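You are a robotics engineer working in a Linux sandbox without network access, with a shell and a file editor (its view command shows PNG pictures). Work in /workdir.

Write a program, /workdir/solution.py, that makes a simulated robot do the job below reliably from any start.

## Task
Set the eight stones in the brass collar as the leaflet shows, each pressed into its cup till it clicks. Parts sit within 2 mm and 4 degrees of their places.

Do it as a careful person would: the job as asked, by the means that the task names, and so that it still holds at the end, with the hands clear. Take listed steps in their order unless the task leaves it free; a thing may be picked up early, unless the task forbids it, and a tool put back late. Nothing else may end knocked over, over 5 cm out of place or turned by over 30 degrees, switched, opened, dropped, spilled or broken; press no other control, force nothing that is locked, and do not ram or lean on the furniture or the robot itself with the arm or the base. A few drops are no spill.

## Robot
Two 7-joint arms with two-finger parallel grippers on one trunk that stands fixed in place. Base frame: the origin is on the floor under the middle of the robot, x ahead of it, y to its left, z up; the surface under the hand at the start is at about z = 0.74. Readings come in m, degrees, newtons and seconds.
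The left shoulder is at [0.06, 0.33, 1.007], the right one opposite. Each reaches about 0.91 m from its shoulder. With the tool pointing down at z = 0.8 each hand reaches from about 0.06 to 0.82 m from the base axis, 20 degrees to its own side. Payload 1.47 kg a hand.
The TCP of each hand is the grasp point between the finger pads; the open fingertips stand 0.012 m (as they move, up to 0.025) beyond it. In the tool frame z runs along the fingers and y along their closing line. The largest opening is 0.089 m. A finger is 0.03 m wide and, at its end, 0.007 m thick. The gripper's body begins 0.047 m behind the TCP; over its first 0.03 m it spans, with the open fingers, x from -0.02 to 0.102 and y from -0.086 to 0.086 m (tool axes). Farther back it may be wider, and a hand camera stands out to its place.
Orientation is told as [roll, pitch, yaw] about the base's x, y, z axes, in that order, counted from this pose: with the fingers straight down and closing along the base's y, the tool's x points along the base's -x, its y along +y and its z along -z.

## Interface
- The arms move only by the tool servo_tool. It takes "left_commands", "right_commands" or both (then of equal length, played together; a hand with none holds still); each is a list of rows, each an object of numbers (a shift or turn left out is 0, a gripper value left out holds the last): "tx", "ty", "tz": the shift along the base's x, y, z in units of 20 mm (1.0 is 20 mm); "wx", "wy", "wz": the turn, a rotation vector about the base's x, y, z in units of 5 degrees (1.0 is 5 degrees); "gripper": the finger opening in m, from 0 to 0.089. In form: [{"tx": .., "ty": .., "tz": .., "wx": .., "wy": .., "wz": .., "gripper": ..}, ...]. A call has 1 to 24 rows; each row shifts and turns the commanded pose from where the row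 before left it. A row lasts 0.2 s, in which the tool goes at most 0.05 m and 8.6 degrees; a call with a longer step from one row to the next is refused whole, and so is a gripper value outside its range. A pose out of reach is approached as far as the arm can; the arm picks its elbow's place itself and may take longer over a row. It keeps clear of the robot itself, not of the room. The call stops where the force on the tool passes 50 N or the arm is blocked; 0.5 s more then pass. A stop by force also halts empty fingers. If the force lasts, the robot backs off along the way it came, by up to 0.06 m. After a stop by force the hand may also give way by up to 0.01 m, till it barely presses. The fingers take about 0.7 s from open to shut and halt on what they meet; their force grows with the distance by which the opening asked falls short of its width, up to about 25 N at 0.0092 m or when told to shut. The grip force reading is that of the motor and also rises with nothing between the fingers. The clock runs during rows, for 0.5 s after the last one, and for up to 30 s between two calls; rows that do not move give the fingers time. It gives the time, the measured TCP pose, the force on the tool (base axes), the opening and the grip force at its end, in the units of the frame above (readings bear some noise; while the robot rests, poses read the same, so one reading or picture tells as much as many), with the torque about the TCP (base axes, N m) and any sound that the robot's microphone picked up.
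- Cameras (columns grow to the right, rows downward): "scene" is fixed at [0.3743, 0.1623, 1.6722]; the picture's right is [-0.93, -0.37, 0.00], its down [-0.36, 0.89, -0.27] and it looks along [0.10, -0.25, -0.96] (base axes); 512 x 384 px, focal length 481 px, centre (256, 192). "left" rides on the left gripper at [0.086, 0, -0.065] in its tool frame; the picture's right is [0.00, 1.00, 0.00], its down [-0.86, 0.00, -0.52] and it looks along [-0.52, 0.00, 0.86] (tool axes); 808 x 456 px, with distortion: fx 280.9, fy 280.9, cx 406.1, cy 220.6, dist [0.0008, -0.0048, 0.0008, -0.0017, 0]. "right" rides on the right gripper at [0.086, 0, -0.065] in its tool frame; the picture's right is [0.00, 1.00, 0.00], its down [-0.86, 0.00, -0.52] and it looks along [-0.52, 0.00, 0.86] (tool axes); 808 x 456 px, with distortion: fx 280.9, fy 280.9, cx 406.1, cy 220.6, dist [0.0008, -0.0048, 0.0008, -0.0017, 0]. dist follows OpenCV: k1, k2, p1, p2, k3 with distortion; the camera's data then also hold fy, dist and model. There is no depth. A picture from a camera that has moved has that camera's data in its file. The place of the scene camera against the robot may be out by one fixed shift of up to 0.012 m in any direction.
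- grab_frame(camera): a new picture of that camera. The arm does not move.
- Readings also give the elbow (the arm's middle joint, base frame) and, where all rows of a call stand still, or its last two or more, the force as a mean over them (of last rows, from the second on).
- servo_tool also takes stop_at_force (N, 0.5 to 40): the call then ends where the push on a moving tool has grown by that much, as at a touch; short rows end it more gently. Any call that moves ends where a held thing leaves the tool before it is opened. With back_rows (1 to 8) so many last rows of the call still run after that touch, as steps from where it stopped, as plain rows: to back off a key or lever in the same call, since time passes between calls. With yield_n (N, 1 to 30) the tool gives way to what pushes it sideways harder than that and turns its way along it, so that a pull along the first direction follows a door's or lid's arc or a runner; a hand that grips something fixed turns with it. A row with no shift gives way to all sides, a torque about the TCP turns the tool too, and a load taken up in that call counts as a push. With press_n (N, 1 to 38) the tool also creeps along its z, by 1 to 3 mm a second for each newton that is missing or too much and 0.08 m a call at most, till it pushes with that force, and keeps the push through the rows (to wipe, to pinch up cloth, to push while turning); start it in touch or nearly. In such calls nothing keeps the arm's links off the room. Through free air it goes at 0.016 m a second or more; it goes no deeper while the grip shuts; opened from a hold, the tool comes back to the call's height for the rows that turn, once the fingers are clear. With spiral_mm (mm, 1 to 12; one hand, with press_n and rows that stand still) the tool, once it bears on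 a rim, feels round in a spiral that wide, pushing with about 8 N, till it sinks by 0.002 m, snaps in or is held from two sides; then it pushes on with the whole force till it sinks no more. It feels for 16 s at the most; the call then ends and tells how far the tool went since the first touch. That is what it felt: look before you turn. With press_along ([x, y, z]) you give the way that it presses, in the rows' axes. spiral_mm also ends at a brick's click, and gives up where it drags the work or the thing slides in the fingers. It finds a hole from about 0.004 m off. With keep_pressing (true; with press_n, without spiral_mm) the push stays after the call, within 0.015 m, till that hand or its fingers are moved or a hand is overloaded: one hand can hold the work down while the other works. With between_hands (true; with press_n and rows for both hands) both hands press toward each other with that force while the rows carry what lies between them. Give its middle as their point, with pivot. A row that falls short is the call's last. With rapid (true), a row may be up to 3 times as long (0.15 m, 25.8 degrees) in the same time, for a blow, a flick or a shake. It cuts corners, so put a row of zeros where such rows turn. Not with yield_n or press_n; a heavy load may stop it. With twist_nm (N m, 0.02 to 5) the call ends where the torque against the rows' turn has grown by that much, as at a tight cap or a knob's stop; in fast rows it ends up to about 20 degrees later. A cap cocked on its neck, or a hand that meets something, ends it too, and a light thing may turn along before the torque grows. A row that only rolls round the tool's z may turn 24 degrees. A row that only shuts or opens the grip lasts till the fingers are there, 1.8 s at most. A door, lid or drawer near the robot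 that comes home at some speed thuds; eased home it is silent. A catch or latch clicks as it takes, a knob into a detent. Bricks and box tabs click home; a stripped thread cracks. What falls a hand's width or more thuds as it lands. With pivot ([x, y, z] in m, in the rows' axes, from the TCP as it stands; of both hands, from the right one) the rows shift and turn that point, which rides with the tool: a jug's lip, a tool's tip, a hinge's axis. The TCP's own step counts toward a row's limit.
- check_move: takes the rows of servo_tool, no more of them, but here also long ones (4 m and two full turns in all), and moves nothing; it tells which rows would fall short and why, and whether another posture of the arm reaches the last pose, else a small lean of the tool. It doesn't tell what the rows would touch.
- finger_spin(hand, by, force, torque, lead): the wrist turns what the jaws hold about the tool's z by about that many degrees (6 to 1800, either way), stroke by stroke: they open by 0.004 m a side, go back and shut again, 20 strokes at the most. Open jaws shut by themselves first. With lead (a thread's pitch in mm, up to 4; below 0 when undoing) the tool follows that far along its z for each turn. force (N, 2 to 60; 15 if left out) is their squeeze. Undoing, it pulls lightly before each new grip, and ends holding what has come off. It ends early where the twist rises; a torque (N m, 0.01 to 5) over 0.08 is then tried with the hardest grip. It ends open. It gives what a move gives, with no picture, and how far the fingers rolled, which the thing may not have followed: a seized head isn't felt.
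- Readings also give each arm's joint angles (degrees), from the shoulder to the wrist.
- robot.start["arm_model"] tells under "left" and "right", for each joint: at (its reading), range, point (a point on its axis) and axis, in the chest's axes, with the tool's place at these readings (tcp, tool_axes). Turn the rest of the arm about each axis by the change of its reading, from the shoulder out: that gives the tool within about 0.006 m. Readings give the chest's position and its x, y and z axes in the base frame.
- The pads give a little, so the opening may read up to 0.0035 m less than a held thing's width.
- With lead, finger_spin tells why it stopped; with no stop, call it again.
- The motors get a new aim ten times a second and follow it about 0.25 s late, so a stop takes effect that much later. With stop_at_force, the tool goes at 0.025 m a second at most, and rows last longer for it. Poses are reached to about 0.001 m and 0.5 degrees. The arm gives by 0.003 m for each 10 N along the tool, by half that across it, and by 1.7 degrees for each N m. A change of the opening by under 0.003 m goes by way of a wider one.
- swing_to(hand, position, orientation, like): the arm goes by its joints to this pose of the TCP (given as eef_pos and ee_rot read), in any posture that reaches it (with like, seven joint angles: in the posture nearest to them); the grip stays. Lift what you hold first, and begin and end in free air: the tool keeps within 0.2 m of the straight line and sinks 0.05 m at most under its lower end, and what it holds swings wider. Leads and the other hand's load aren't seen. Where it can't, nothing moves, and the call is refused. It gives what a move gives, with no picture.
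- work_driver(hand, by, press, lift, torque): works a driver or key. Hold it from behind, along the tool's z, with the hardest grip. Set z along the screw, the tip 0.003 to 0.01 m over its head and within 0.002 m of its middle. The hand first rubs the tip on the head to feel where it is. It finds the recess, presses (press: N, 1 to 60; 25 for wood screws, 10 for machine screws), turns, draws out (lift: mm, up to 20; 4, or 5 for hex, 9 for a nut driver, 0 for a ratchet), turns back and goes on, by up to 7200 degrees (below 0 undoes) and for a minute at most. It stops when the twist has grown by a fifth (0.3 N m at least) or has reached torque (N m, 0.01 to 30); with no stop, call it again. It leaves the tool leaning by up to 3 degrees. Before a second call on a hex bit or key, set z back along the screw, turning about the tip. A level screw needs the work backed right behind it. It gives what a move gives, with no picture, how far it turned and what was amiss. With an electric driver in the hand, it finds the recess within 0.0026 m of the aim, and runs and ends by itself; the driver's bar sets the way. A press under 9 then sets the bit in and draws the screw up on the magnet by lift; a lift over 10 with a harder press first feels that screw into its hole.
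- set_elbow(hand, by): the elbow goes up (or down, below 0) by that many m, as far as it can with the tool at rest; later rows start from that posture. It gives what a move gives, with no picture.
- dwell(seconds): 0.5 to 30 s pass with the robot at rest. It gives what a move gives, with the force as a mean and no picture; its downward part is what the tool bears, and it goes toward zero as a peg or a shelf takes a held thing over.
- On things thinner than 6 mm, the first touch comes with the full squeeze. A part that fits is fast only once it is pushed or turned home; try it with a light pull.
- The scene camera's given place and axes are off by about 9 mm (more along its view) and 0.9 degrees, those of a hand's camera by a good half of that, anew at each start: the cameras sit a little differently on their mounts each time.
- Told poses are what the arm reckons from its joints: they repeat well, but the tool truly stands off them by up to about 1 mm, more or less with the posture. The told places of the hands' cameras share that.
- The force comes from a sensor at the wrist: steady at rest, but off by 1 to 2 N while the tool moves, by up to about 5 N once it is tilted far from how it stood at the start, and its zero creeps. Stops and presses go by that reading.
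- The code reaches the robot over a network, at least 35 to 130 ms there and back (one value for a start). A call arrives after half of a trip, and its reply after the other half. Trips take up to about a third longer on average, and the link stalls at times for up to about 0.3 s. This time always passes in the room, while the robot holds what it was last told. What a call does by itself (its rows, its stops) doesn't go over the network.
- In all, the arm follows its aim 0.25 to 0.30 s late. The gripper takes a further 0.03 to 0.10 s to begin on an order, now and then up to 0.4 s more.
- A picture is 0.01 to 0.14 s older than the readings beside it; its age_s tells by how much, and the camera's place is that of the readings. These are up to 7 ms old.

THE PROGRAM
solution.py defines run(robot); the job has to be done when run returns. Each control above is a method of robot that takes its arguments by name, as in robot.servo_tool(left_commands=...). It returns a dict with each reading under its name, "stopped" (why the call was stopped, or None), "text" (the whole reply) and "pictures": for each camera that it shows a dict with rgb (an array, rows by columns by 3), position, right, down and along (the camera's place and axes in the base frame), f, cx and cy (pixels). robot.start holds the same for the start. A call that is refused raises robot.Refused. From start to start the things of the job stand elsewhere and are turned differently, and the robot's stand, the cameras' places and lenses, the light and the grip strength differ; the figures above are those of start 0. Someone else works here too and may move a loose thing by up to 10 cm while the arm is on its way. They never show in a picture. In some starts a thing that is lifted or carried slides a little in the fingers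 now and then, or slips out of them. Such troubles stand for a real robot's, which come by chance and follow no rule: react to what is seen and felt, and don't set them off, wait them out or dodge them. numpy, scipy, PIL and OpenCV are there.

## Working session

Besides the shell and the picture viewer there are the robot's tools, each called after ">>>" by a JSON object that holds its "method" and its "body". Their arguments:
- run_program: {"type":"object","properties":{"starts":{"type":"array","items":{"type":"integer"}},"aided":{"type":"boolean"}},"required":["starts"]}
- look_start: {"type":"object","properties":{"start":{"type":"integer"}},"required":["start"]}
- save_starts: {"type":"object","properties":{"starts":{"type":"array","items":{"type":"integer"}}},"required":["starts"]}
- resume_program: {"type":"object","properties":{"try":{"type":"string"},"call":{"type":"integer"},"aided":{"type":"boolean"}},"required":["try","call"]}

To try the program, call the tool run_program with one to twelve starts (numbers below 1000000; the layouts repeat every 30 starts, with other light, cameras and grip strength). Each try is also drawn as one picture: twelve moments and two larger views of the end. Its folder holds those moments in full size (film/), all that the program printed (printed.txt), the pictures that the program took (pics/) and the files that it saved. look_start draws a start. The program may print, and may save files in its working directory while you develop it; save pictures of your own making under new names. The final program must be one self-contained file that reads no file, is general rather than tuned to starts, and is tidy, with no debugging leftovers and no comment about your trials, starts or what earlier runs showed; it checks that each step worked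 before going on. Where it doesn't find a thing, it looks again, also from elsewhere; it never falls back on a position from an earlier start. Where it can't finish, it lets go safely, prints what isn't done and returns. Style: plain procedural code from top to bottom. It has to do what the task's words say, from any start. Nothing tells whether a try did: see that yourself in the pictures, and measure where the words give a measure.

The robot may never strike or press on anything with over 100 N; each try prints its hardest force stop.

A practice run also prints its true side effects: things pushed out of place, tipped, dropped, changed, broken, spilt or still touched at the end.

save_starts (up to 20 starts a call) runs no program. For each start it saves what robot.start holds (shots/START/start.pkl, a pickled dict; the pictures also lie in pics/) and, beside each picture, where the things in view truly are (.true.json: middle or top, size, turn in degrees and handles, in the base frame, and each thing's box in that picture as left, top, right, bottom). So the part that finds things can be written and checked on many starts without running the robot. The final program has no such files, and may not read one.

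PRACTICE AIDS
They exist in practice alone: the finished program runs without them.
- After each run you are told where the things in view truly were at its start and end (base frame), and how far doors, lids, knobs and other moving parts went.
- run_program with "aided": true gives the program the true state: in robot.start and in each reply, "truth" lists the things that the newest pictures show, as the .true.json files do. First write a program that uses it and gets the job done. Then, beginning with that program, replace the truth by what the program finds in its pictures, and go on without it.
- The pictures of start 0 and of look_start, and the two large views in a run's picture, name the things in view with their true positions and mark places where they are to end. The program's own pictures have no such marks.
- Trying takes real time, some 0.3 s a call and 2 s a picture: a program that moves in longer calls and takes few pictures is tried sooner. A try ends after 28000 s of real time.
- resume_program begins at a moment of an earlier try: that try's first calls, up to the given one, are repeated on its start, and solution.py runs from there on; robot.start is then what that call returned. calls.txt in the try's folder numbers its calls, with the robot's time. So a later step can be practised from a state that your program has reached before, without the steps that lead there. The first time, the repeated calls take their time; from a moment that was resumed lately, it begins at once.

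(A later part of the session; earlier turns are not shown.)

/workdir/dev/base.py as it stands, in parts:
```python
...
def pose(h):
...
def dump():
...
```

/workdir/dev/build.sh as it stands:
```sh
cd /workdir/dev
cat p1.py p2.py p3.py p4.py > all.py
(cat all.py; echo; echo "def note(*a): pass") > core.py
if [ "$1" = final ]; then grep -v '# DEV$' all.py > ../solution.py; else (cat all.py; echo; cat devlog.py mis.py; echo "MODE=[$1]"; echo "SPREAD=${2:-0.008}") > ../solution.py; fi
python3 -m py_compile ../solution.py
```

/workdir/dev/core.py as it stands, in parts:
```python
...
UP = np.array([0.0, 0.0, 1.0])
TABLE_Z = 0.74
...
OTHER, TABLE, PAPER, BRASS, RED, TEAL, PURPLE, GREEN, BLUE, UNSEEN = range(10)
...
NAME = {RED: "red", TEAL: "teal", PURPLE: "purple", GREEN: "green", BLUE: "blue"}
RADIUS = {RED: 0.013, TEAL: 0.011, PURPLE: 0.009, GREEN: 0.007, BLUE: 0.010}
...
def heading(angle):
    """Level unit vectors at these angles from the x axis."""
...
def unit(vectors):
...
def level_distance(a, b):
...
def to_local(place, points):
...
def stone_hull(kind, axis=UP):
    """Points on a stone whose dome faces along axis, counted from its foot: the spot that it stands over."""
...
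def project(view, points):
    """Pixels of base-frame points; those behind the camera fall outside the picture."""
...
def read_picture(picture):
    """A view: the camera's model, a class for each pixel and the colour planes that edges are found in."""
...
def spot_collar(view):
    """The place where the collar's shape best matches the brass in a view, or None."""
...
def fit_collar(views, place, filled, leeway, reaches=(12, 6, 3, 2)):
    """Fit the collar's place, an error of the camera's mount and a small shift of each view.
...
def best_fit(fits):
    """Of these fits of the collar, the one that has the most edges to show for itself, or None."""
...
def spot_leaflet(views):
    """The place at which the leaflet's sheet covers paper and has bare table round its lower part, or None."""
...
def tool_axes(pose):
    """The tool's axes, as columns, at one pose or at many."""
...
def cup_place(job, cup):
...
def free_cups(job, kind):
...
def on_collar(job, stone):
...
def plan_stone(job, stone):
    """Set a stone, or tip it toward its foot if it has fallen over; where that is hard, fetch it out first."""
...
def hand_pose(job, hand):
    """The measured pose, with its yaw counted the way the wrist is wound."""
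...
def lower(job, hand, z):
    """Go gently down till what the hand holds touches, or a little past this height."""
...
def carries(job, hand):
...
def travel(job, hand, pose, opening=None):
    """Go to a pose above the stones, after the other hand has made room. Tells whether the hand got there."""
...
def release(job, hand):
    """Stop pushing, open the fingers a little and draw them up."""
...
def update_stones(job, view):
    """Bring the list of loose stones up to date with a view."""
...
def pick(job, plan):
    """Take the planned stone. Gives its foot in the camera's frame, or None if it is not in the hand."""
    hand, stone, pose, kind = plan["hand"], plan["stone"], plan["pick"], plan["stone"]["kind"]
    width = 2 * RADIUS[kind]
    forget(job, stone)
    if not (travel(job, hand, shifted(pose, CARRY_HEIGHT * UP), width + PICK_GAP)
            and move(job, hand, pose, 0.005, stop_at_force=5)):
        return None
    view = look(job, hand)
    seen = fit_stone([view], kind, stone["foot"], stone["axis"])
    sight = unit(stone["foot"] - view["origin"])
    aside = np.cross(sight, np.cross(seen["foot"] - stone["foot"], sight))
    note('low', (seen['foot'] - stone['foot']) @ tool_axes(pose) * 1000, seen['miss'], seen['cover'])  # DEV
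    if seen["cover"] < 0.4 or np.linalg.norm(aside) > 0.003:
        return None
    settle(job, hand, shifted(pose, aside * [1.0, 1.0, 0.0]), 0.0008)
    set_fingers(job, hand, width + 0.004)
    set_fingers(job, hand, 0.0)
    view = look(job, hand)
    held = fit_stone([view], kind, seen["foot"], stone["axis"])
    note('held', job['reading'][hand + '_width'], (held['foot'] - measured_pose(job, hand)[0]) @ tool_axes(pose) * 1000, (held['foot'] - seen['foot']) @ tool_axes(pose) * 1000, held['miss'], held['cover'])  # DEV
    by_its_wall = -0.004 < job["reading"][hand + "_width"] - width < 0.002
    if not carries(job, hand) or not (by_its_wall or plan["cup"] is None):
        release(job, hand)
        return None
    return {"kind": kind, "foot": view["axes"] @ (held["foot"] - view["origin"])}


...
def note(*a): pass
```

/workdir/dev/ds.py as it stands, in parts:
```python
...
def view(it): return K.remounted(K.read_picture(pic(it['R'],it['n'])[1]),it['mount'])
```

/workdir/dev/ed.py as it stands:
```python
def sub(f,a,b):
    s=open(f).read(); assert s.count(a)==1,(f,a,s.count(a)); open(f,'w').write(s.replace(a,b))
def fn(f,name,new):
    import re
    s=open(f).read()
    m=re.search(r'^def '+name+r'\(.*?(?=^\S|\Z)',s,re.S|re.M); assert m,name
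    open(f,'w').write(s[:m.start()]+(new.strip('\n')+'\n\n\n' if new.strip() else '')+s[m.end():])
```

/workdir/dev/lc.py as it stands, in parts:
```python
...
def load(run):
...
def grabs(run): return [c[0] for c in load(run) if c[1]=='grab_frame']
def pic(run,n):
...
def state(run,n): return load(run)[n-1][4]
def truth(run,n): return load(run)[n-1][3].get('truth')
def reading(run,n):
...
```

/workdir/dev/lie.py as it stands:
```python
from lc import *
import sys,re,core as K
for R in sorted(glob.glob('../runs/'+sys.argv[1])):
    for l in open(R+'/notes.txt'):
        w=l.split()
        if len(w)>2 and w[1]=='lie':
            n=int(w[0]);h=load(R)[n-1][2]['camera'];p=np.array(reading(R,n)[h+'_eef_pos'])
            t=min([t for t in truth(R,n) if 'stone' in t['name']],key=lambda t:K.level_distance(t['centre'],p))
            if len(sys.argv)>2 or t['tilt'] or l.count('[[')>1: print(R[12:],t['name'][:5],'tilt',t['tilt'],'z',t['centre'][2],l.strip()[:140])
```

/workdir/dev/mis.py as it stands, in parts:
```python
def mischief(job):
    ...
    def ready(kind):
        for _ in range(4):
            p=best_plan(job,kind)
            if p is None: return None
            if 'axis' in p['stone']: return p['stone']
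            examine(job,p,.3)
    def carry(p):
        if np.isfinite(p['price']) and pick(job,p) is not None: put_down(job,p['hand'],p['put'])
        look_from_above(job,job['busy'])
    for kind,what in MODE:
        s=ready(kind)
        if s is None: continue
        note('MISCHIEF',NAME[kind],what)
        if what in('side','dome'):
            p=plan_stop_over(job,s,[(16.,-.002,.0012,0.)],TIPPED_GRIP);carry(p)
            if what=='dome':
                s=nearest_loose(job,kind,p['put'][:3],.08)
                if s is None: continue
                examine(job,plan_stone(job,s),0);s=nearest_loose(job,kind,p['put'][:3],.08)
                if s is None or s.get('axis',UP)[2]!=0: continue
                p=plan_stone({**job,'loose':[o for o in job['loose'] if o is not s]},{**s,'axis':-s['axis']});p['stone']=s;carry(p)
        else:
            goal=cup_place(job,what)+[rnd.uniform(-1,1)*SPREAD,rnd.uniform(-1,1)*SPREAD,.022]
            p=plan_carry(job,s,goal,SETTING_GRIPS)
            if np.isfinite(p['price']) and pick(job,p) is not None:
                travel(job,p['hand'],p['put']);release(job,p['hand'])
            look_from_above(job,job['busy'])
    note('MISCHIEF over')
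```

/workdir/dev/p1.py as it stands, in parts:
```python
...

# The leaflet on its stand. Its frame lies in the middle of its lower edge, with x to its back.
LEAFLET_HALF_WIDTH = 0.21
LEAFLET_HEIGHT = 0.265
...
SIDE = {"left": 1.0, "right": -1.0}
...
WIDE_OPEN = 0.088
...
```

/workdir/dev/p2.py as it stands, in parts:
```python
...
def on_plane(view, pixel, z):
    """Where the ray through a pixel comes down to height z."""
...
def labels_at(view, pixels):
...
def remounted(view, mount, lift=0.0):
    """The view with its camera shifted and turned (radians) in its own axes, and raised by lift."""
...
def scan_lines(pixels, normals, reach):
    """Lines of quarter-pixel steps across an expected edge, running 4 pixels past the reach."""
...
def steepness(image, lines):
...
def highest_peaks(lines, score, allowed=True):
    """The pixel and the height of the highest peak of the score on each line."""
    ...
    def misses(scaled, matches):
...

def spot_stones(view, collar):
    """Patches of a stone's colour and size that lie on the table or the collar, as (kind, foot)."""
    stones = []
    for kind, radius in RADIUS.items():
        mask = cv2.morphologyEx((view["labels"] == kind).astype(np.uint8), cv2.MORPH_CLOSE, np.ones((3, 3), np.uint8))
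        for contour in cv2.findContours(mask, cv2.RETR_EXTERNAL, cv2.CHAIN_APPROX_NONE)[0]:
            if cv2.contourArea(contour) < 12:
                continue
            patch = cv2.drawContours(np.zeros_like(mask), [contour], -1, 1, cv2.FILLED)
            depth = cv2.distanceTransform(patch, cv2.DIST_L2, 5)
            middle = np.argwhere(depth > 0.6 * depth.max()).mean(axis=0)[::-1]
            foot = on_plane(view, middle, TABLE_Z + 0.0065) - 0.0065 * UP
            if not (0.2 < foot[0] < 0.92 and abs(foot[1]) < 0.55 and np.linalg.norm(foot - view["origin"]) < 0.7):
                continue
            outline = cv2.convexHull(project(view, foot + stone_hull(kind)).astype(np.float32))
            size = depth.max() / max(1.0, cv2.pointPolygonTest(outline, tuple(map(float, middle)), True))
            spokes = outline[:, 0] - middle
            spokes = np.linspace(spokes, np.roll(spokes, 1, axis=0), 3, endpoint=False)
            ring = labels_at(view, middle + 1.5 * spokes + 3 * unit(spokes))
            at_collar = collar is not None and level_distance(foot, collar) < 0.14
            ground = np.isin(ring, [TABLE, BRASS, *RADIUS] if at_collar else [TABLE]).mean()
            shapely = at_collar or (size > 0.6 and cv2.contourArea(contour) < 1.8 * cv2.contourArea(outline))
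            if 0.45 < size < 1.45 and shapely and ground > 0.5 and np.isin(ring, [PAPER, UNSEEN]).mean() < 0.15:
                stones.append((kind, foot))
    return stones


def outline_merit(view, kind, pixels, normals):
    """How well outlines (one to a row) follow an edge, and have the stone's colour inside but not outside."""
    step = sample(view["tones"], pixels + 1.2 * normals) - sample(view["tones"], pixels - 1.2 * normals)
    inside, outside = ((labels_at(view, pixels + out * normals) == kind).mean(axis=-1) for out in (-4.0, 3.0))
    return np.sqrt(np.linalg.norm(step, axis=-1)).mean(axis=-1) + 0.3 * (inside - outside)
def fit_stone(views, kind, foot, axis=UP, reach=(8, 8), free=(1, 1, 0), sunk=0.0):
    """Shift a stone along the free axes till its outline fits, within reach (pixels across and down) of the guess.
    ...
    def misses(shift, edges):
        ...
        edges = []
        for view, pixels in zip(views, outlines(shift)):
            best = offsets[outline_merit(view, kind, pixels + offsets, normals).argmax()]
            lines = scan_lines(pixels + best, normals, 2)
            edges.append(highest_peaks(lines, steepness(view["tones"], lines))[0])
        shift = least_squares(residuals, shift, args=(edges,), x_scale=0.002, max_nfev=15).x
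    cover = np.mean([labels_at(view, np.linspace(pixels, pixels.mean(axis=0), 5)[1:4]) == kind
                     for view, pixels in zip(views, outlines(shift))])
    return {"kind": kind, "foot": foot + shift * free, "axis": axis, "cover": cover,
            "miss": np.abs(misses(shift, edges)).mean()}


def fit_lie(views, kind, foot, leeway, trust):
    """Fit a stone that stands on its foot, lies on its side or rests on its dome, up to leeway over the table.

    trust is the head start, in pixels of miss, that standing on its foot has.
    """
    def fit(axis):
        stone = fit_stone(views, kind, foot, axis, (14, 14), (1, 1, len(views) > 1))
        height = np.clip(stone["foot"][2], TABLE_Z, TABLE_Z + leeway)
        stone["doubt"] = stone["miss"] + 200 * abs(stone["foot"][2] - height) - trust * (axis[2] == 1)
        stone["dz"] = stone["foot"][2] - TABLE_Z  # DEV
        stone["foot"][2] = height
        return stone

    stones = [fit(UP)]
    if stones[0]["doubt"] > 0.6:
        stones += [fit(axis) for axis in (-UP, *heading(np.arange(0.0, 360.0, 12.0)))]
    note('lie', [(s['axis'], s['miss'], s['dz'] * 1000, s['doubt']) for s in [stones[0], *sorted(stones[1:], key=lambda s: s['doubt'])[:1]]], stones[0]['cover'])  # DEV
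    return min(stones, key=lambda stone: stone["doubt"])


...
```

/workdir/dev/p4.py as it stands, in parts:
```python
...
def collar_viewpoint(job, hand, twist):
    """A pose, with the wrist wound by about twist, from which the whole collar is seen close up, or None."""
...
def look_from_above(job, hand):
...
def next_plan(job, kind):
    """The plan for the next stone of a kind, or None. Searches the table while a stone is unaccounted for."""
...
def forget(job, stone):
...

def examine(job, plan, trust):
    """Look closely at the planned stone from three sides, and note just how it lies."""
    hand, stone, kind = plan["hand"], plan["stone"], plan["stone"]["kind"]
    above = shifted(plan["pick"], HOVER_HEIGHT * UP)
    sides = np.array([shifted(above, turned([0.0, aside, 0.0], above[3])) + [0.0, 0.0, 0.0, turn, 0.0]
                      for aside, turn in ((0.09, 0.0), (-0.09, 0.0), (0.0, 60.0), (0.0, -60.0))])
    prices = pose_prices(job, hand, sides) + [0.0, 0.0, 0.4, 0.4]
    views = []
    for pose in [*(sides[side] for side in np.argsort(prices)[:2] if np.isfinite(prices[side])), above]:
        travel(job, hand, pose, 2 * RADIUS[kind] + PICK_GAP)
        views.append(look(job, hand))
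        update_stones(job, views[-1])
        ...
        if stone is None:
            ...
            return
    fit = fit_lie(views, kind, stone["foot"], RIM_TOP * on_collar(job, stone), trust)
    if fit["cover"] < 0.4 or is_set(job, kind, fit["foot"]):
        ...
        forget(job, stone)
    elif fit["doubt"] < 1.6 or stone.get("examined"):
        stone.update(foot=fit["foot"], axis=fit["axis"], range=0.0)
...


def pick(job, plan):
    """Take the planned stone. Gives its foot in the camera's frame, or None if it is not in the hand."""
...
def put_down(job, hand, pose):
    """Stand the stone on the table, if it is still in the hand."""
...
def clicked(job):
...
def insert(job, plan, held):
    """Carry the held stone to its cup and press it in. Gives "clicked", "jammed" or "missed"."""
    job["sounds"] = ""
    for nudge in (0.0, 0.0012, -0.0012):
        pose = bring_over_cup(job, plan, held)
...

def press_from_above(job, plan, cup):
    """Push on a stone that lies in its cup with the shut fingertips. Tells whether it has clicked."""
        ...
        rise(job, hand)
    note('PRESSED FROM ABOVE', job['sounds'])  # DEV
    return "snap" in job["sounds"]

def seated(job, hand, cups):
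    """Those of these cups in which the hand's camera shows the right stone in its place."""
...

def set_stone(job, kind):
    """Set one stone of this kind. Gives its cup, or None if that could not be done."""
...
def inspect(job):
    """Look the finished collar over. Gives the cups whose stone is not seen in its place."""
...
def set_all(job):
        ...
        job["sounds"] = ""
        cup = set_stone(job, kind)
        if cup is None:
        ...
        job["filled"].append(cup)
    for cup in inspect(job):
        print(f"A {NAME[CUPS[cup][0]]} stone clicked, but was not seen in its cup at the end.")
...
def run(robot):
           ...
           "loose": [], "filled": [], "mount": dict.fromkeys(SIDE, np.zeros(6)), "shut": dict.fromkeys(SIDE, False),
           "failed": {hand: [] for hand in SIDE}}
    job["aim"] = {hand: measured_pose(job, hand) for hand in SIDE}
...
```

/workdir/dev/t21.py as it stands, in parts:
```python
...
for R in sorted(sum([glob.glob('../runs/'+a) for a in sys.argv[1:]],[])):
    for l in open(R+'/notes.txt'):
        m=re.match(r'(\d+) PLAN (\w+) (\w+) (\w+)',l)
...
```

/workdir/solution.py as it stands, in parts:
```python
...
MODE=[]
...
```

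```bash
cd /workdir/dev && sed -i "s/^A=\[\]/A=[];cup='None'/" t21.py && sed -i "s/    for l in open(R+'\/notes.txt'):/    cup='None'\n    for l in open(R+'\/notes.txt'):/" t21.py && python3 t21.py '01[12]_*' 010_start5; cat > t22.py <<'E'
import core as K,pickle,json,sys,numpy as np
from multiprocessing import Pool
np.set_printoptions(suppress=True,precision=3,linewidth=170)
def one(s):
    st=pickle.load(open(f'../shots/{s}/start.pkl','rb'));T={}
    for c in ['scene','left','right']:
        for t in json.load(open(f'../shots/{s}/pics/000_{c}.true.json'))['things']: T[(t['name'],tuple(t['centre']))]=t
    T=list(T.values());V=[K.read_picture(st['pictures'][c]) for c in('left','right')]
    got=[];K.note=lambda *a:got.append(a)
    lf=K.spot_leaflet(V);score=got[-1][2]
    t=[t for t in T if 'collar' in t['name']][0];C=np.r_[(t['centre']-.034*K.heading(t['yaw']-90))[:2],t['yaw']-90]
    L=[t for t in T if t['name']=='leaflet']
    le=None if lf is None or not L else K.to_local(lf,L[0]['centre'])[:2]
    f=K.best_fit(K.fit_collar([v],K.spot_collar(v),[],K.ROUGH_PLACE+K.ROUGH_MOUNT) for v in V)
    out=[]
    if score<.7 or le is None or np.abs(le-[.096,0]).max()>.02: out.append(f'leaflet {score:.2f} {le}')
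    if f is None or K.level_distance(f['place'],C)>.02: out.append(f'collar {f and f["place"]} true {C}')
    j={'collar':C,'leaflet':lf,'loose':[],'filled':[]}
    if lf is not None:
        for v in V: K.update_stones(j,v)
        for x in j['loose']:
            if not any(t['name'].startswith(K.NAME[x['kind']]) and K.level_distance(t['centre'],x['foot'])<.03 for t in T): out.append(f"PH {K.NAME[x['kind']]} {x['foot'][:2]} r{x['range']:.2f}")
        for t in T:
            if 'stone' in t['name'] and not any(t['name'].startswith(K.NAME[x['kind']]) and K.level_distance(t['centre'],x['foot'])<.03 for x in j['loose']):
                px=[K.project(v,t['centre']).round() for v in V]
                if any(30<p[0]<778 and 25<p[1]<285 for p in px): out.append(f"MISS {t['name'][:5]} {t['centre'][:2]} {px[0]}{px[1]}")
    return s,out
if __name__=='__main__':
    with Pool(2) as p:
        for s,o in p.map(one,list(range(30))+list(range(900,960))):
            if o: print(s,'; '.join(o))
E
time python3 t22.py | cut -c1-220
```

```text
011_start9 222 purple [ 1.5   -0.465  1.035  0.749  0.343]
012_start20 402 purple [0.138 2.1   2.238 0.708 0.916]
012_start24 448 green [ 1.8   -1.9   -0.1    0.769  0.767]
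012_start24 485 green [ 2.2   -1.8    0.4    0.714  0.693]
84 [ 0.27  -0.002  0.268  0.501  0.49 ] [0.424 0.421 0.362 0.164 0.124]
0 leaflet 0.72 None
1 leaflet 0.81 None
2 leaflet 0.85 None
5 leaflet 0.60 [ 0.095 -0.031]
7 MISS green [0.487, -0.157] [239. 198.][518.  15.]
9 leaflet 0.82 None
10 leaflet 0.69 None
12 leaflet 0.78 None
13 PH red [0.906 0.382] r0.65
14 leaflet 0.74 None
15 leaflet 0.77 None
17 leaflet 0.79 None
20 leaflet 0.67 [0.099 0.001]
21 PH red [0.881 0.422] r0.65
23 leaflet 0.76 None
25 leaflet 0.78 None
27 leaflet 0.76 None
901 leaflet 0.79 None
904 leaflet 0.85 None; PH red [0.839 0.38 ] r0.55
906 leaflet 0.66 None
907 leaflet 0.80 None
908 leaflet 0.74 None
909 leaflet 0.67 None
912 leaflet 0.75 None
913 leaflet 0.87 None
915 leaflet 0.78 None
917 leaflet 0.66 None
921 leaflet 0.74 None
923 leaflet 0.81 None
925 leaflet 0.85 None
926 leaflet 0.73 None
927 leaflet 0.78 None
931 leaflet 0.73 None
932 PH red [0.897 0.432] r0.62
936 leaflet 0.61 None
937 leaflet 0.66 None
938 leaflet 0.71 None
939 leaflet 0.72 None
940 leaflet 0.83 None
942 leaflet 0.80 None
943 PH red [0.892 0.373] r0.63
944 leaflet 0.84 None
945 leaflet 0.74 None; MISS green [0.721, -0.145] [156. 288.][383. 282.]
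946 PH red [0.911 0.389] r0.70
947 leaflet 0.77 None
951 leaflet 0.74 None
953 leaflet 0.79 None
955 leaflet 0.80 None
957 leaflet 0.80 None
958 PH red [0.901 0.483] r0.67
real	1m1.575s
user	1m50.331s
sys	0m3.860s
```

```bash
cd /workdir/dev && python3 - <<'E'
from ed import *
sub('p4.py','''    return {"kind": kind, "foot": view["axes"] @ (held["foot"] - view["origin"])}
''','''    ahead = heading(pose[3])
    foot = held["foot"] + ahead * np.median([(fit["foot"] - held["foot"]) @ ahead for fit in (stone, seen, held)])
    return {"kind": kind, "foot": view["axes"] @ (foot - view["origin"])}
''')
sub('p2.py','''                stones.append((kind, foot))
''','''                stones.append((kind, foot))
                FEAT.append((kind, foot, np.linalg.norm(foot - view["origin"]), size, ground, cv2.contourArea(contour) / cv2.contourArea(outline), np.isin(ring, [PAPER]).mean()))  # DEV
''')
sub('p2.py','''def spot_stones(''','''FEAT = []  # DEV
def spot_stones(''')
E
sh build.sh; cat > t23.py <<'E'
import core as K,pickle,json,sys,numpy as np
from multiprocessing import Pool
np.set_printoptions(suppress=True,precision=2,linewidth=170)
def one(s):
    st=pickle.load(open(f'../shots/{s}/start.pkl','rb'));T={}
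    for c in ['scene','left','right']:
        for t in json.load(open(f'../shots/{s}/pics/000_{c}.true.json'))['things']: T[(t['name'],tuple(t['centre']))]=t
    T=list(T.values());out=[]
    for c in('left','right'):
        K.FEAT.clear();K.spot_stones(K.read_picture(st['pictures'][c]),None)
        for k,f,*r in K.FEAT: out.append([any(t['name'].startswith(K.NAME[k]) and K.level_distance(t['centre'],f)<.03 for t in T),s,k,*f[:2],*r])
    return out
if __name__=='__main__':
    with Pool(2) as p: A=np.array(sum(p.map(one,list(range(30))+list(range(900,960))),[]),float)
    print(A[A[:,0]==0]);B=A[(A[:,0]==1)&(A[:,5]>.45)];print(len(B));print(np.percentile(B[:,5:],[0,2,5,10,50,95,100],axis=0))
E
python3 t23.py
cat > lied.py <<'E'
from lc import *
import core as K,sys,re
D=[]
for R in sorted(sum([glob.glob('../runs/'+a) for a in sys.argv[1:]],[])):
    last=0
    for l in open(R+'/notes.txt'):
        n=int(l.split()[0])
        if ' lie [' in l:
            g=[x for x in grabs(R) if last<x<=n][-3:];h=pic(R,n)[0];T=truth(R,n)
            if T:
                p=K.hand_pose({'reading':reading(R,n)},h);tip=p[:3]+K.tool_axes(p)[:,2]*.0255
                t=min([t for t in T if 'stone' in t['name']],key=lambda t:K.level_distance(t['centre'],tip))
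                D.append((R,g,[k for k in K.NAME if t['name'].startswith(K.NAME[k])][0],t))
        if ' PLAN ' in l or ' collar ' in l or ' loose ' in l: last=n
pickle.dump(D,open('lied.pkl','wb'));from collections import Counter;print(Counter((K.NAME[d[2]],int(round(d[3]['tilt']/90)*90)) for d in D))
E
python3 lied.py '009_*' '01[012]_*'
```

```text
[[  0.    13.     4.     0.91   0.38   0.65   0.68   0.95   0.8    0.  ]
 [  0.    21.     4.     0.88   0.42   0.65   0.68   0.93   0.67   0.  ]
 [  0.   904.     4.     0.84   0.38   0.55   0.63   0.93   0.79   0.07]
 [  0.   932.     4.     0.9    0.43   0.62   0.68   0.98   0.75   0.  ]
 [  0.   943.     4.     0.89   0.37   0.63   0.69   0.89   0.86   0.09]
 [  0.   946.     4.     0.91   0.39   0.7    0.83   0.81   0.92   0.  ]
 [  0.   958.     4.     0.9    0.48   0.67   0.7    1.     0.75   0.  ]]
783
[[0.45 0.67 0.59 0.38 0.  ]
 [0.45 0.82 0.95 0.52 0.  ]
 [0.46 0.85 1.   0.56 0.  ]
 [0.47 0.88 1.   0.61 0.  ]
 [0.54 0.97 1.   0.76 0.  ]
 [0.66 1.06 1.   0.89 0.  ]
 [0.7  1.17 1.   1.04 0.07]]
Counter({('green', 0): 52, ('teal', 0): 39, ('purple', 0): 28, ('red', 0): 21, ('green', 90): 11, ('blue', 0): 10, ('red', 180): 6, ('red', 90): 5, ('green', 180): 2, ('teal', 90): 1})
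```

```bash
cd /workdir/dev && python3 - <<'E'
from ed import *
import re
s=open('p2.py').read();s='\n'.join(l for l in s.split('\n') if 'FEAT' not in l);open('p2.py','w').write(s)
fn('p2.py','spot_stones','''
def spot_stones(view, collar):
    """Patches of a stone's colour and size that lie on the table or the collar, as (kind, foot)."""
    stones = []
    for kind in RADIUS:
        mask = cv2.morphologyEx((view["labels"] == kind).astype(np.uint8), cv2.MORPH_CLOSE, np.ones((3, 3), np.uint8))
        for contour in cv2.findContours(mask, cv2.RETR_EXTERNAL, cv2.CHAIN_APPROX_NONE)[0]:
            if cv2.contourArea(contour) < 12:
                continue
            patch = cv2.drawContours(np.zeros_like(mask), [contour], -1, 1, cv2.FILLED)
            depth = cv2.distanceTransform(patch, cv2.DIST_L2, 5)
            middle = np.argwhere(depth > 0.6 * depth.max()).mean(axis=0)[::-1]
            foot = on_plane(view, middle, TABLE_Z + 0.0065) - 0.0065 * UP
            distance = np.linalg.norm(foot - view["origin"])
            if not (0.2 < foot[0] < 0.92 and abs(foot[1]) < 0.55 and distance < 0.7):
                continue
            outline = cv2.convexHull(project(view, foot + stone_hull(kind)).astype(np.float32))
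            size = depth.max() / max(1.0, cv2.pointPolygonTest(outline, tuple(map(float, middle)), True))
            spokes = outline[:, 0] - middle
            spokes = np.linspace(spokes, np.roll(spokes, 1, axis=0), 3, endpoint=False)
            ring = labels_at(view, middle + 1.5 * spokes + 3 * unit(spokes))
            if level_distance(foot, collar) < 0.14:
                likely = size > 0.45 and np.isin(ring, [TABLE, BRASS, *RADIUS]).mean() > 0.5
            else:
                ground = (ring == TABLE).mean()
                likely = (size > 0.6 and ground > 0.5 and (distance < 0.45 or size * ground > 0.75)
                          and cv2.contourArea(contour) < 1.8 * cv2.contourArea(outline))
            if likely and size < 1.45 and np.isin(ring, [PAPER, UNSEEN]).mean() < 0.15:
                stones.append((kind, foot))
    return stones
''')
sub('p2.py','''    return {"kind": kind, "foot": foot + shift * free, "axis": axis, "cover": cover,
            "miss": np.abs(misses(shift, edges)).mean()}''','''    miss = misses(shift, edges).reshape(len(views), -1)
    shape = miss - miss @ normals @ normals.T * 2 / len(normals)
    return {"kind": kind, "foot": foot + shift * free, "axis": axis, "cover": cover,
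            "miss": np.abs(miss).mean(), "shape": np.abs(shape).mean(), "raw": miss}''')
E
sh build.sh; cat > liee.py <<'E'
from lc import *
import core as K,sys,re
from multiprocessing import Pool
AX=[K.UP,-K.UP,*K.heading(np.arange(0.,360,15))]
def one(d):
    R,g,kind,t=d;V=[]
    for n in g:
        h,p=pic(R,n);j=state(R,n);V.append(K.remounted(K.read_picture(p),j['mount'][h]))
    S=[f for k,f in K.spot_stones(V[-1],j['collar']) if k==kind]
    if not S: return None
    foot=min(S,key=lambda f:K.level_distance(f,t['centre']))
    return d,K.on_collar(j,{'kind':kind,'foot':foot}),[K.fit_stone(V,kind,foot,a,(14,14),(1,1,len(V)>1)) for a in AX]
if __name__=='__main__':
    D=pickle.load(open('lied.pkl','rb'))
    D=[d for d in D if not(d[0].endswith('010_start4') and 640<d[1][0]<970)]
    with Pool(2) as p: r=[x for x in p.map(one,D) if x]
    pickle.dump(r,open('liee.pkl','wb'))
E
time python3 liee.py; cat > lief.py <<'E'
import pickle,numpy as np,core as K
r=pickle.load(open('liee.pkl','rb'))
def ev(score,show=False):
    M=[]
    for (R,g,kind,t),oc,F in r:
        if min(abs(t['tilt']-x) for x in(0,90,180))>10: continue
        d=np.array([score(f,abs(f['foot'][2]-np.clip(f['foot'][2],.74,.74+oc*.0056))) for f in F]);d=np.array([d[0],d[2:].min(),d[1]])
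        c=int(round(t['tilt']/90));m=np.delete(d,c).min()-d[c];M.append((m,c,R[8:],g,K.NAME[kind],oc,d.round(2)))
    M.sort(key=lambda x:x[0])
    print('up',np.round([m[0] for m in M if m[1]==0][:8],2),'fallen',np.round([m[0] for m in M if m[1]>0][:8],2))
    if show:
        for m in M[:14]: print(m)
if __name__=='__main__':
  for w in(50,100,200):
    print(w);ev(lambda f,dz:f['miss']+w*dz);ev(lambda f,dz:f['shape']+w*dz,w==100)
E
python3 lief.py
```

```text
50
up [-0.07 -0.05 -0.04 -0.03 -0.01 -0.01  0.01  0.05] fallen [-0.2  -0.08  0.    0.01  0.14  0.15  0.18  0.18]
up [-0.08 -0.05 -0.03  0.    0.02  0.03  0.04  0.08] fallen [-0.06 -0.06  0.07  0.14  0.15  0.2   0.21  0.21]
100
up [-0.08 -0.05 -0.04 -0.01  0.01  0.01  0.04  0.11] fallen [-0.22 -0.06 -0.01  0.04  0.13  0.22  0.24  0.27]
up [-0.08 -0.07 -0.04  0.    0.01  0.08  0.12  0.16] fallen [-0.09 -0.05  0.13  0.14  0.2   0.21  0.26  0.26]
(np.float64(-0.08978252683049825), 2, '012_start16', [650, 654, 657], 'green', np.False_, array([0.86, 0.74, 0.83]))
(np.float64(-0.08300791729407153), 0, '012_start20', [490, 494, 497], 'green', np.True_, array([0.64, 0.56, 0.69]))
(np.float64(-0.0731883435037669), 0, '012_start24', [157, 160, 163], 'red', np.True_, array([0.77, 0.85, 0.69]))
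(np.float64(-0.04634384037812411), 2, '012_start20', [131, 134], 'red', np.True_, array([0.46, 0.75, 0.5 ]))
(np.float64(-0.03614294133369711), 0, '010_start4', [583, 587, 590], 'green', np.True_, array([0.61, 0.76, 0.57]))
(np.float64(0.0014993781849044208), 0, '012_start24', [401, 405, 408], 'green', np.True_, array([0.51, 0.52, 0.52]))
(np.float64(0.013524316437780959), 0, '012_start16', [229, 233, 236], 'teal', np.True_, array([0.51, 0.64, 0.52]))
(np.float64(0.08316246368609437), 0, '011_start17', [318, 321, 324], 'green', np.False_, array([0.75, 0.83, 0.89]))
(np.float64(0.12304585800450296), 0, '012_start16', [707, 711, 714], 'green', np.False_, array([0.67, 0.9 , 0.8 ]))
(np.float64(0.13436843663164955), 2, '010_start4', [978, 982, 985], 'green', np.False_, array([0.6 , 0.65, 0.47]))
(np.float64(0.14342884272154077), 1, '012_start16', [616, 620, 623], 'green', np.False_, array([0.98, 0.83, 1.18]))
(np.float64(0.1638576113530229), 0, '011_start17', [305], 'green', np.False_, array([0.54, 0.7 , 1.05]))
(np.float64(0.16691538810784434), 0, '011_start17', [265], 'green', np.False_, array([0.52, 0.69, 0.9 ]))
(np.float64(0.17761907154353285), 0, '011_start7', [240, 243, 246], 'green', np.False_, array([0.43, 0.73, 0.6 ]))
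200
up [-0.16 -0.1  -0.05 -0.02  0.01  0.03  0.05  0.18] fallen [-0.25 -0.03 -0.03  0.08  0.09  0.22  0.31  0.31]
up [-0.15 -0.08 -0.08 -0.    0.    0.01  0.16  0.17] fallen [-0.14 -0.02  0.14  0.16  0.18  0.24  0.3   0.39]
real	2m37.851s
user	5m1.382s
sys	0m2.353s
```

```bash
cd /workdir/dev && python3 - <<'E'
from ed import *
fn('p2.py','fit_stone','''
def fit_stone(views, kind, foot, axis=UP, reach=8, sunk=0.0):
    """Shift a stone, by about reach pixels at the most, till its outline fits. Its lowest part, up to sunk, is hidden.

    One view leaves its height as it is. Gives also the share that has its colour (cover), the outline's mean
    miss in pixels, and what is left of that miss when each view may shift by itself (misshape).
    """
    hull = np.maximum(stone_hull(kind, axis), [-1.0, -1.0, sunk])
    normals = heading(np.arange(0.0, 360.0, 9.0))[:, :2]
    free = np.array([1.0, 1.0, len(views) > 1])

    def outlines(shift):
        clouds = [project(view, foot + shift * free + hull) for view in views]
        return np.array([cloud[np.argmax(cloud @ normals.T, axis=0)] for cloud in clouds])

    def misses(shift, edges):
        return ((outlines(shift) - edges) * normals).sum(axis=2)

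    def residuals(shift, edges):
        miss = misses(shift, edges)
        return np.append(miss / (1 + (miss / 0.7) ** 2) ** 0.3, 50 * shift)

    shift = np.zeros(3)
    for span in (reach, 0):
        offsets = np.mgrid[-span:span + 1, -span:span + 1].T.reshape(-1, 1, 2)
        edges = []
        for view, pixels in zip(views, outlines(shift)):
            best = offsets[outline_merit(view, kind, pixels + offsets, normals).argmax()]
            lines = scan_lines(pixels + best, normals, 2)
            edges.append(highest_peaks(lines, steepness(view["tones"], lines))[0])
        shift = least_squares(residuals, shift, args=(edges,), x_scale=0.002, max_nfev=15).x
    cover = np.mean([labels_at(view, np.linspace(pixels, pixels.mean(axis=0), 5)[1:4]) == kind
                     for view, pixels in zip(views, outlines(shift))])
    miss = misses(shift, edges)
    return {"kind": kind, "foot": foot + shift * free, "axis": axis, "cover": cover, "miss": np.abs(miss).mean(),
            "misshape": np.abs(miss - miss @ normals @ np.linalg.pinv(normals)).mean()}
''')
fn('p2.py','fit_lie','''
def fit_lie(views, kind, foot, leeway, trust):
    """Fit a stone that stands on its foot, lies on its side or rests on its dome, up to leeway over the table.

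    trust is the head start, in pixels of miss, that standing on its foot has.
    """
    def fit(axis):
        stone = fit_stone(views, kind, foot, axis, 14)
        height = np.clip(stone["foot"][2], TABLE_Z, TABLE_Z + leeway)
        stone["doubt"] = stone["misshape"] + 100 * abs(stone["foot"][2] - height) - trust * (axis[2] == 1)
        stone["dz"] = stone["foot"][2] - TABLE_Z  # DEV
        stone["foot"][2] = height
        return stone

    stones = [fit(axis) for axis in (UP, -UP, *heading(np.arange(0.0, 360.0, 12.0)))]
    note('lie', [(s['axis'], s['misshape'], s['dz'] * 1000, s['doubt']) for s in [stones[0], *sorted(stones[1:], key=lambda s: s['doubt'])[:1]]], stones[0]['cover'])  # DEV
    return min(stones, key=lambda stone: stone["doubt"])
''')
sub('p4.py','''elif fit["doubt"] < 1.6 or''','''elif fit["miss"] < 1.6 or''')
sub('p4.py','def examine(job, plan, trust):','def examine(job, plan):')
sub('p4.py','RIM_TOP * on_collar(job, stone), trust)','RIM_TOP * on_collar(job, stone), job["trust"][kind])')
fn('p4.py','set_stone','''
def carry_out(job, plan):
    """Pick the planned stone up and bring it to its cup or its stop-over. Tells whether it now sits in its cup."""
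    hand, kind = plan["hand"], plan["stone"]["kind"]
    held = pick(job, plan)
    if held is None:
        note('FAILED pick')  # DEV
        job["failed"][hand].append(plan["pick"])
        job["trust"][kind] = min(job["trust"][kind], TRUST["touched"])
    elif plan["cup"] is None:
        put_down(job, hand, plan["put"])
        job["trust"][kind] = TRUST["touched"]
    else:
        outcome = insert(job, plan, held)
        if outcome == "clicked":
            lower(job, hand, plan["put"][2])
            release(job, hand)
            if seated(job, hand, [plan["cup"]]) or not inspect(job, [plan["cup"]]):
                return True
        elif carries(job, hand):
            job["failed"][hand].append(plan["put"])
            put_down(job, hand, plan["pick"])
        note('FAILED insert', outcome)  # DEV
        job["trust"][kind] = TRUST["jammed" if outcome == "jammed" else "touched"]
    return False


def set_stone(job, kind):
    """Set one stone of this kind. Gives its cup, or None if that could not be done."""
    job["sounds"] = ""
    for _ in range(30):
        plan = next_plan(job, kind)
        if plan is None:
            return None
        stone = plan["stone"]
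        note('PLAN', NAME[kind], plan["hand"], plan['cup'], plan['grip'], plan['price'], plan['pick'], plan['put'])  # DEV
        if "axis" not in stone:
            examine(job, plan)
            continue
        for cup in free_cups(job, kind):
            in_cup = stone["axis"][2] > 0 and level_distance(stone["foot"], cup_place(job, cup)) < 0.003
            if in_cup and press_from_above(job, plan, cup):
                forget(job, stone)
                return cup
        if carry_out(job, plan):
            return plan["cup"]
        look_from_above(job, plan["hand"])
    return None
''')
fn('p4.py','inspect','')
sub('p4.py','def carry_out(','''def inspect(job, cups):
    """Look the collar over, from several sides if need be. Gives those cups whose stone is not seen in its place."""
    for hand, twist in itertools.product(sorted(SIDE, key=lambda hand: hand != job["busy"]), (50, 165)):
        pose = collar_viewpoint(job, hand, twist)
        if cups and pose is not None and travel(job, hand, pose, WIDE_OPEN):
            seen = seated(job, hand, cups)
            cups = [cup for cup in cups if cup not in seen]
    return cups


def carry_out(''')
sub('p4.py','''        job["sounds"] = ""
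        cup = set_stone''','''        cup = set_stone''')
sub('p4.py','for cup in inspect(job):','for cup in inspect(job, job["filled"]):')
sub('p4.py','''"failed": {hand: [] for hand in SIDE}}''','''"failed": {hand: [] for hand in SIDE}, "trust": dict.fromkeys(RADIUS, TRUST["untouched"])}''')
sub('p1.py','''
# The leaflet on its stand.''','''# The trust that a stone stands on its foot, by what last happened to one of its kind (see fit_lie).
TRUST = {"untouched": 0.3, "touched": 0.0, "jammed": -0.15}

# The leaflet on its stand.''')
s=open('mis.py').read().replace('examine(job,p,.3)','examine(job,p)').replace('plan_stone(job,s),0)','plan_stone(job,s))').replace("note('MISCHIEF',NAME[kind],what)","note('MISCHIEF',NAME[kind],what);job['trust'][kind]=0.").replace("    note('MISCHIEF over')","    if MODE: note('MISCHIEF over')");open('mis.py','w').write(s)
E
sh build.sh; grep -n "def insert" -A16 p4.py
```

```text
279:def insert(job, plan, held):
280-    """Carry the held stone to its cup and press it in. Gives "clicked", "jammed" or "missed"."""
281-    job["sounds"] = ""
282-    for nudge in (0.0, 0.0012, -0.0012):
283-        pose = bring_over_cup(job, plan, held)
284-        if pose is not None and not clicked(job):
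285-            press(job, plan["hand"], shifted(pose, nudge * heading(pose[3])))
286-        if clicked(job):
287-            return "clicked"
288-        if pose is None or not carries(job, plan["hand"]):
289-            return "missed"
290-    return "jammed"
291-
292-
293-def press_from_above(job, plan, cup):
294-    """Push on a stone that lies in its cup with the shut fingertips. Tells whether it has clicked."""
295-    hand, pose = plan["hand"], plan["pick"]
```

```bash
cd /workdir/dev && python3 - <<'E'
from ed import *
sub('p4.py','''    note('PRESSED FROM ABOVE', job['sounds'])  # DEV
    return "snap" in job["sounds"]''','''    note('PRESSED FROM ABOVE', job['sounds'])  # DEV
    return clicked(job)''')
E
sh build.sh "(GREEN,5),(TEAL,1),(RED,0)" 0.0012
```

```text
(no output)
```

>>> {"method": "run_program", "body": {"starts": [12,21,22,25], "aided": true}}

```text
start 12: the program ran to its end; ended at 389 s after 265 calls; force stops 0; side effects: none; picture: runs/016_start12/film.png
truly, at the start (base frame, m): brass collar middle [0.599, 0.015, 0.743], turned -124.0 degrees; red carnelian stone middle [0.437, -0.05, 0.748], turned 155.0 degrees; teal turquoise stone middle [0.543, 0.336, 0.747], turned 176.0 degrees; teal turquoise stone middle [0.423, -0.154, 0.747], turned 30.0 degrees; purple amethyst stone middle [0.41, -0.299, 0.747], turned -22.0 degrees; purple amethyst stone middle [0.626, 0.194, 0.747], turned -113.0 degrees; green malachite stone middle [0.48, 0.221, 0.746], turned -117.0 degrees; green malachite stone middle [0.588, -0.162, 0.746], turned -49.0 degrees; blue lapis stone middle [0.518, 0.195, 0.747], turned 136.0 degrees
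truly, at the end (base frame, m): brass collar middle [0.599, 0.015, 0.743], turned -125.0 degrees; red carnelian stone middle [0.557, 0.044, 0.75], turned 91.0 degrees; teal turquoise stone middle [0.579, 0.067, 0.749], turned 151.0 degrees; teal turquoise stone middle [0.541, 0.013, 0.753], turned 175.0 degrees; purple amethyst stone middle [0.41, -0.299, 0.747], turned -22.0 degrees; purple amethyst stone middle [0.626, 0.194, 0.747], turned -113.0 degrees; green malachite stone middle [0.48, 0.221, 0.746], turned -117.0 degrees; green malachite stone middle [0.542, -0.012, 0.748], turned -57.0 degrees; blue lapis stone middle [0.518, 0.195, 0.747], turned 136.0 degrees
Stones not set: teal, purple, purple, green, green, blue

start 21: the program ran to its end; ended at 705 s after 567 calls; force stops 0; side effects: none; picture: runs/016_start21/film.png
truly, at the start (base frame, m): brass collar middle [0.412, -0.018, 0.743], turned 54.0 degrees; red carnelian stone middle [0.586, -0.161, 0.748], turned 144.0 degrees; teal turquoise stone middle [0.627, 0.138, 0.747], turned -58.0 degrees; teal turquoise stone middle [0.392, -0.259, 0.747], turned -91.0 degrees; purple amethyst stone middle [0.348, -0.181, 0.747], turned -64.0 degrees; purple amethyst stone middle [0.65, 0.221, 0.747], turned -20.0 degrees; green malachite stone middle [0.62, 0.291, 0.746], turned 64.0 degrees; green malachite stone middle [0.596, -0.209, 0.746], turned 87.0 degrees; blue lapis stone middle [0.361, 0.165, 0.747], turned 40.0 degrees; leaflet middle [0.824, 0.063, 0.873], turned -84.0 degrees
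truly, at the end (base frame, m): brass collar middle [0.412, -0.018, 0.743], turned 54.0 degrees; red carnelian stone middle [0.453, -0.049, 0.75], turned 98.0 degrees; teal turquoise stone middle [0.43, -0.071, 0.749], turned -66.0 degrees; teal turquoise stone middle [0.467, -0.02, 0.749], turned -62.0 degrees; purple amethyst stone middle [0.47, 0.008, 0.749], turned -115.0 degrees; purple amethyst stone middle [0.403, -0.082, 0.749], turned -26.0 degrees; green malachite stone middle [0.38, -0.084, 0.749], turned -4.0 degrees; green malachite stone middle [0.465, 0.032, 0.749], turned -20.0 degrees; blue lapis stone middle [0.479, -0.068, 0.749], turned 133.0 degrees
All eight stones have clicked into their cups.

start 22: the program ran to its end; ended at 732 s after 614 calls; force stops 0; side effects: none; picture: runs/016_start22/film.png
truly, at the start (base frame, m): brass collar middle [0.38, -0.003, 0.743], turned -26.0 degrees; red carnelian stone middle [0.42, -0.197, 0.748], turned 113.0 degrees; teal turquoise stone middle [0.342, 0.232, 0.747], turned 164.0 degrees; teal turquoise stone middle [0.418, -0.344, 0.747], turned -130.0 degrees; purple amethyst stone middle [0.529, -0.249, 0.747], turned 155.0 degrees; purple amethyst stone middle [0.491, 0.215, 0.747], turned 106.0 degrees; green malachite stone middle [0.364, 0.167, 0.746], turned 76.0 degrees; green malachite stone middle [0.529, 0.059, 0.746], turned -44.0 degrees; blue lapis stone middle [0.677, 0.27, 0.747], turned 77.0 degrees; leaflet middle [0.688, -0.048, 0.873], turned -87.0 degrees; coral bead tin middle [0.86, 0.43, 0.773], turned -93.0 degrees
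truly, at the end (base frame, m): brass collar middle [0.361, 0.019, 0.743], turned -27.0 degrees; red carnelian stone middle [0.338, -0.027, 0.75], turned 137.0 degrees; teal turquoise stone middle [0.312, -0.007, 0.749], turned 161.0 degrees; teal turquoise stone middle [0.369, -0.036, 0.749], turned -83.0 degrees; purple amethyst stone middle [0.297, 0.017, 0.749], turned 126.0 degrees; purple amethyst stone middle [0.397, -0.034, 0.749], turned 56.0 degrees; green malachite stone middle [0.419, -0.025, 0.749], turned 34.0 degrees; green malachite stone middle [0.291, 0.04, 0.749], turned -95.0 degrees; blue lapis stone middle [0.323, -0.055, 0.749], turned 102.0 degrees; leaflet middle [0.688, -0.048, 0.873], turned -87.0 degrees
All eight stones have clicked into their cups.

start 25: the program ran to its end; ended at 460 s after 314 calls; force stops 0; side effects: none; picture: runs/016_start25/film.png
truly, at the start (base frame, m): brass collar middle [0.47, -0.002, 0.743], turned 79.0 degrees; red carnelian stone middle [0.635, -0.129, 0.748], turned -174.0 degrees; teal turquoise stone middle [0.438, 0.177, 0.747], turned -41.0 degrees; teal turquoise stone middle [0.681, -0.122, 0.747], turned 111.0 degrees; purple amethyst stone middle [0.388, -0.255, 0.747], turned -75.0 degrees; purple amethyst stone middle [0.63, -0.058, 0.747], turned 26.0 degrees; green malachite stone middle [0.603, 0.153, 0.746], turned -173.0 degrees; green malachite stone middle [0.636, 0.0, 0.746], turned 11.0 degrees; blue lapis stone middle [0.603, 0.238, 0.747], turned 89.0 degrees
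truly, at the end (base frame, m): brass collar middle [0.47, -0.003, 0.743], turned 79.0 degrees; red carnelian stone middle [0.521, -0.012, 0.75], turned 180.0 degrees; teal turquoise stone middle [0.521, 0.02, 0.749], turned 0.0 degrees; teal turquoise stone middle [0.509, -0.042, 0.749], turned 32.0 degrees; purple amethyst stone middle [0.49, -0.063, 0.749], turned -149.0 degrees; purple amethyst stone middle [0.63, -0.058, 0.747], turned 26.0 degrees; green malachite stone middle [0.603, 0.153, 0.746], turned -173.0 degrees; green malachite stone middle [0.513, 0.046, 0.749], turned 88.0 degrees; blue lapis stone middle [0.603, 0.238, 0.747], turned 89.0 degrees
Stones not set: purple, green, green, blue
```

```bash
cd /workdir/dev; python3 rep.py 13 13; python3 lie.py '013_*' | grep -v "tilt 0 z 0.74[678]" | cut -c1-150; grep -h PRESSED ../runs/013_*/notes.txt
```

```text
grep: ../runs/013_*/notes.txt: No such file or directory
```

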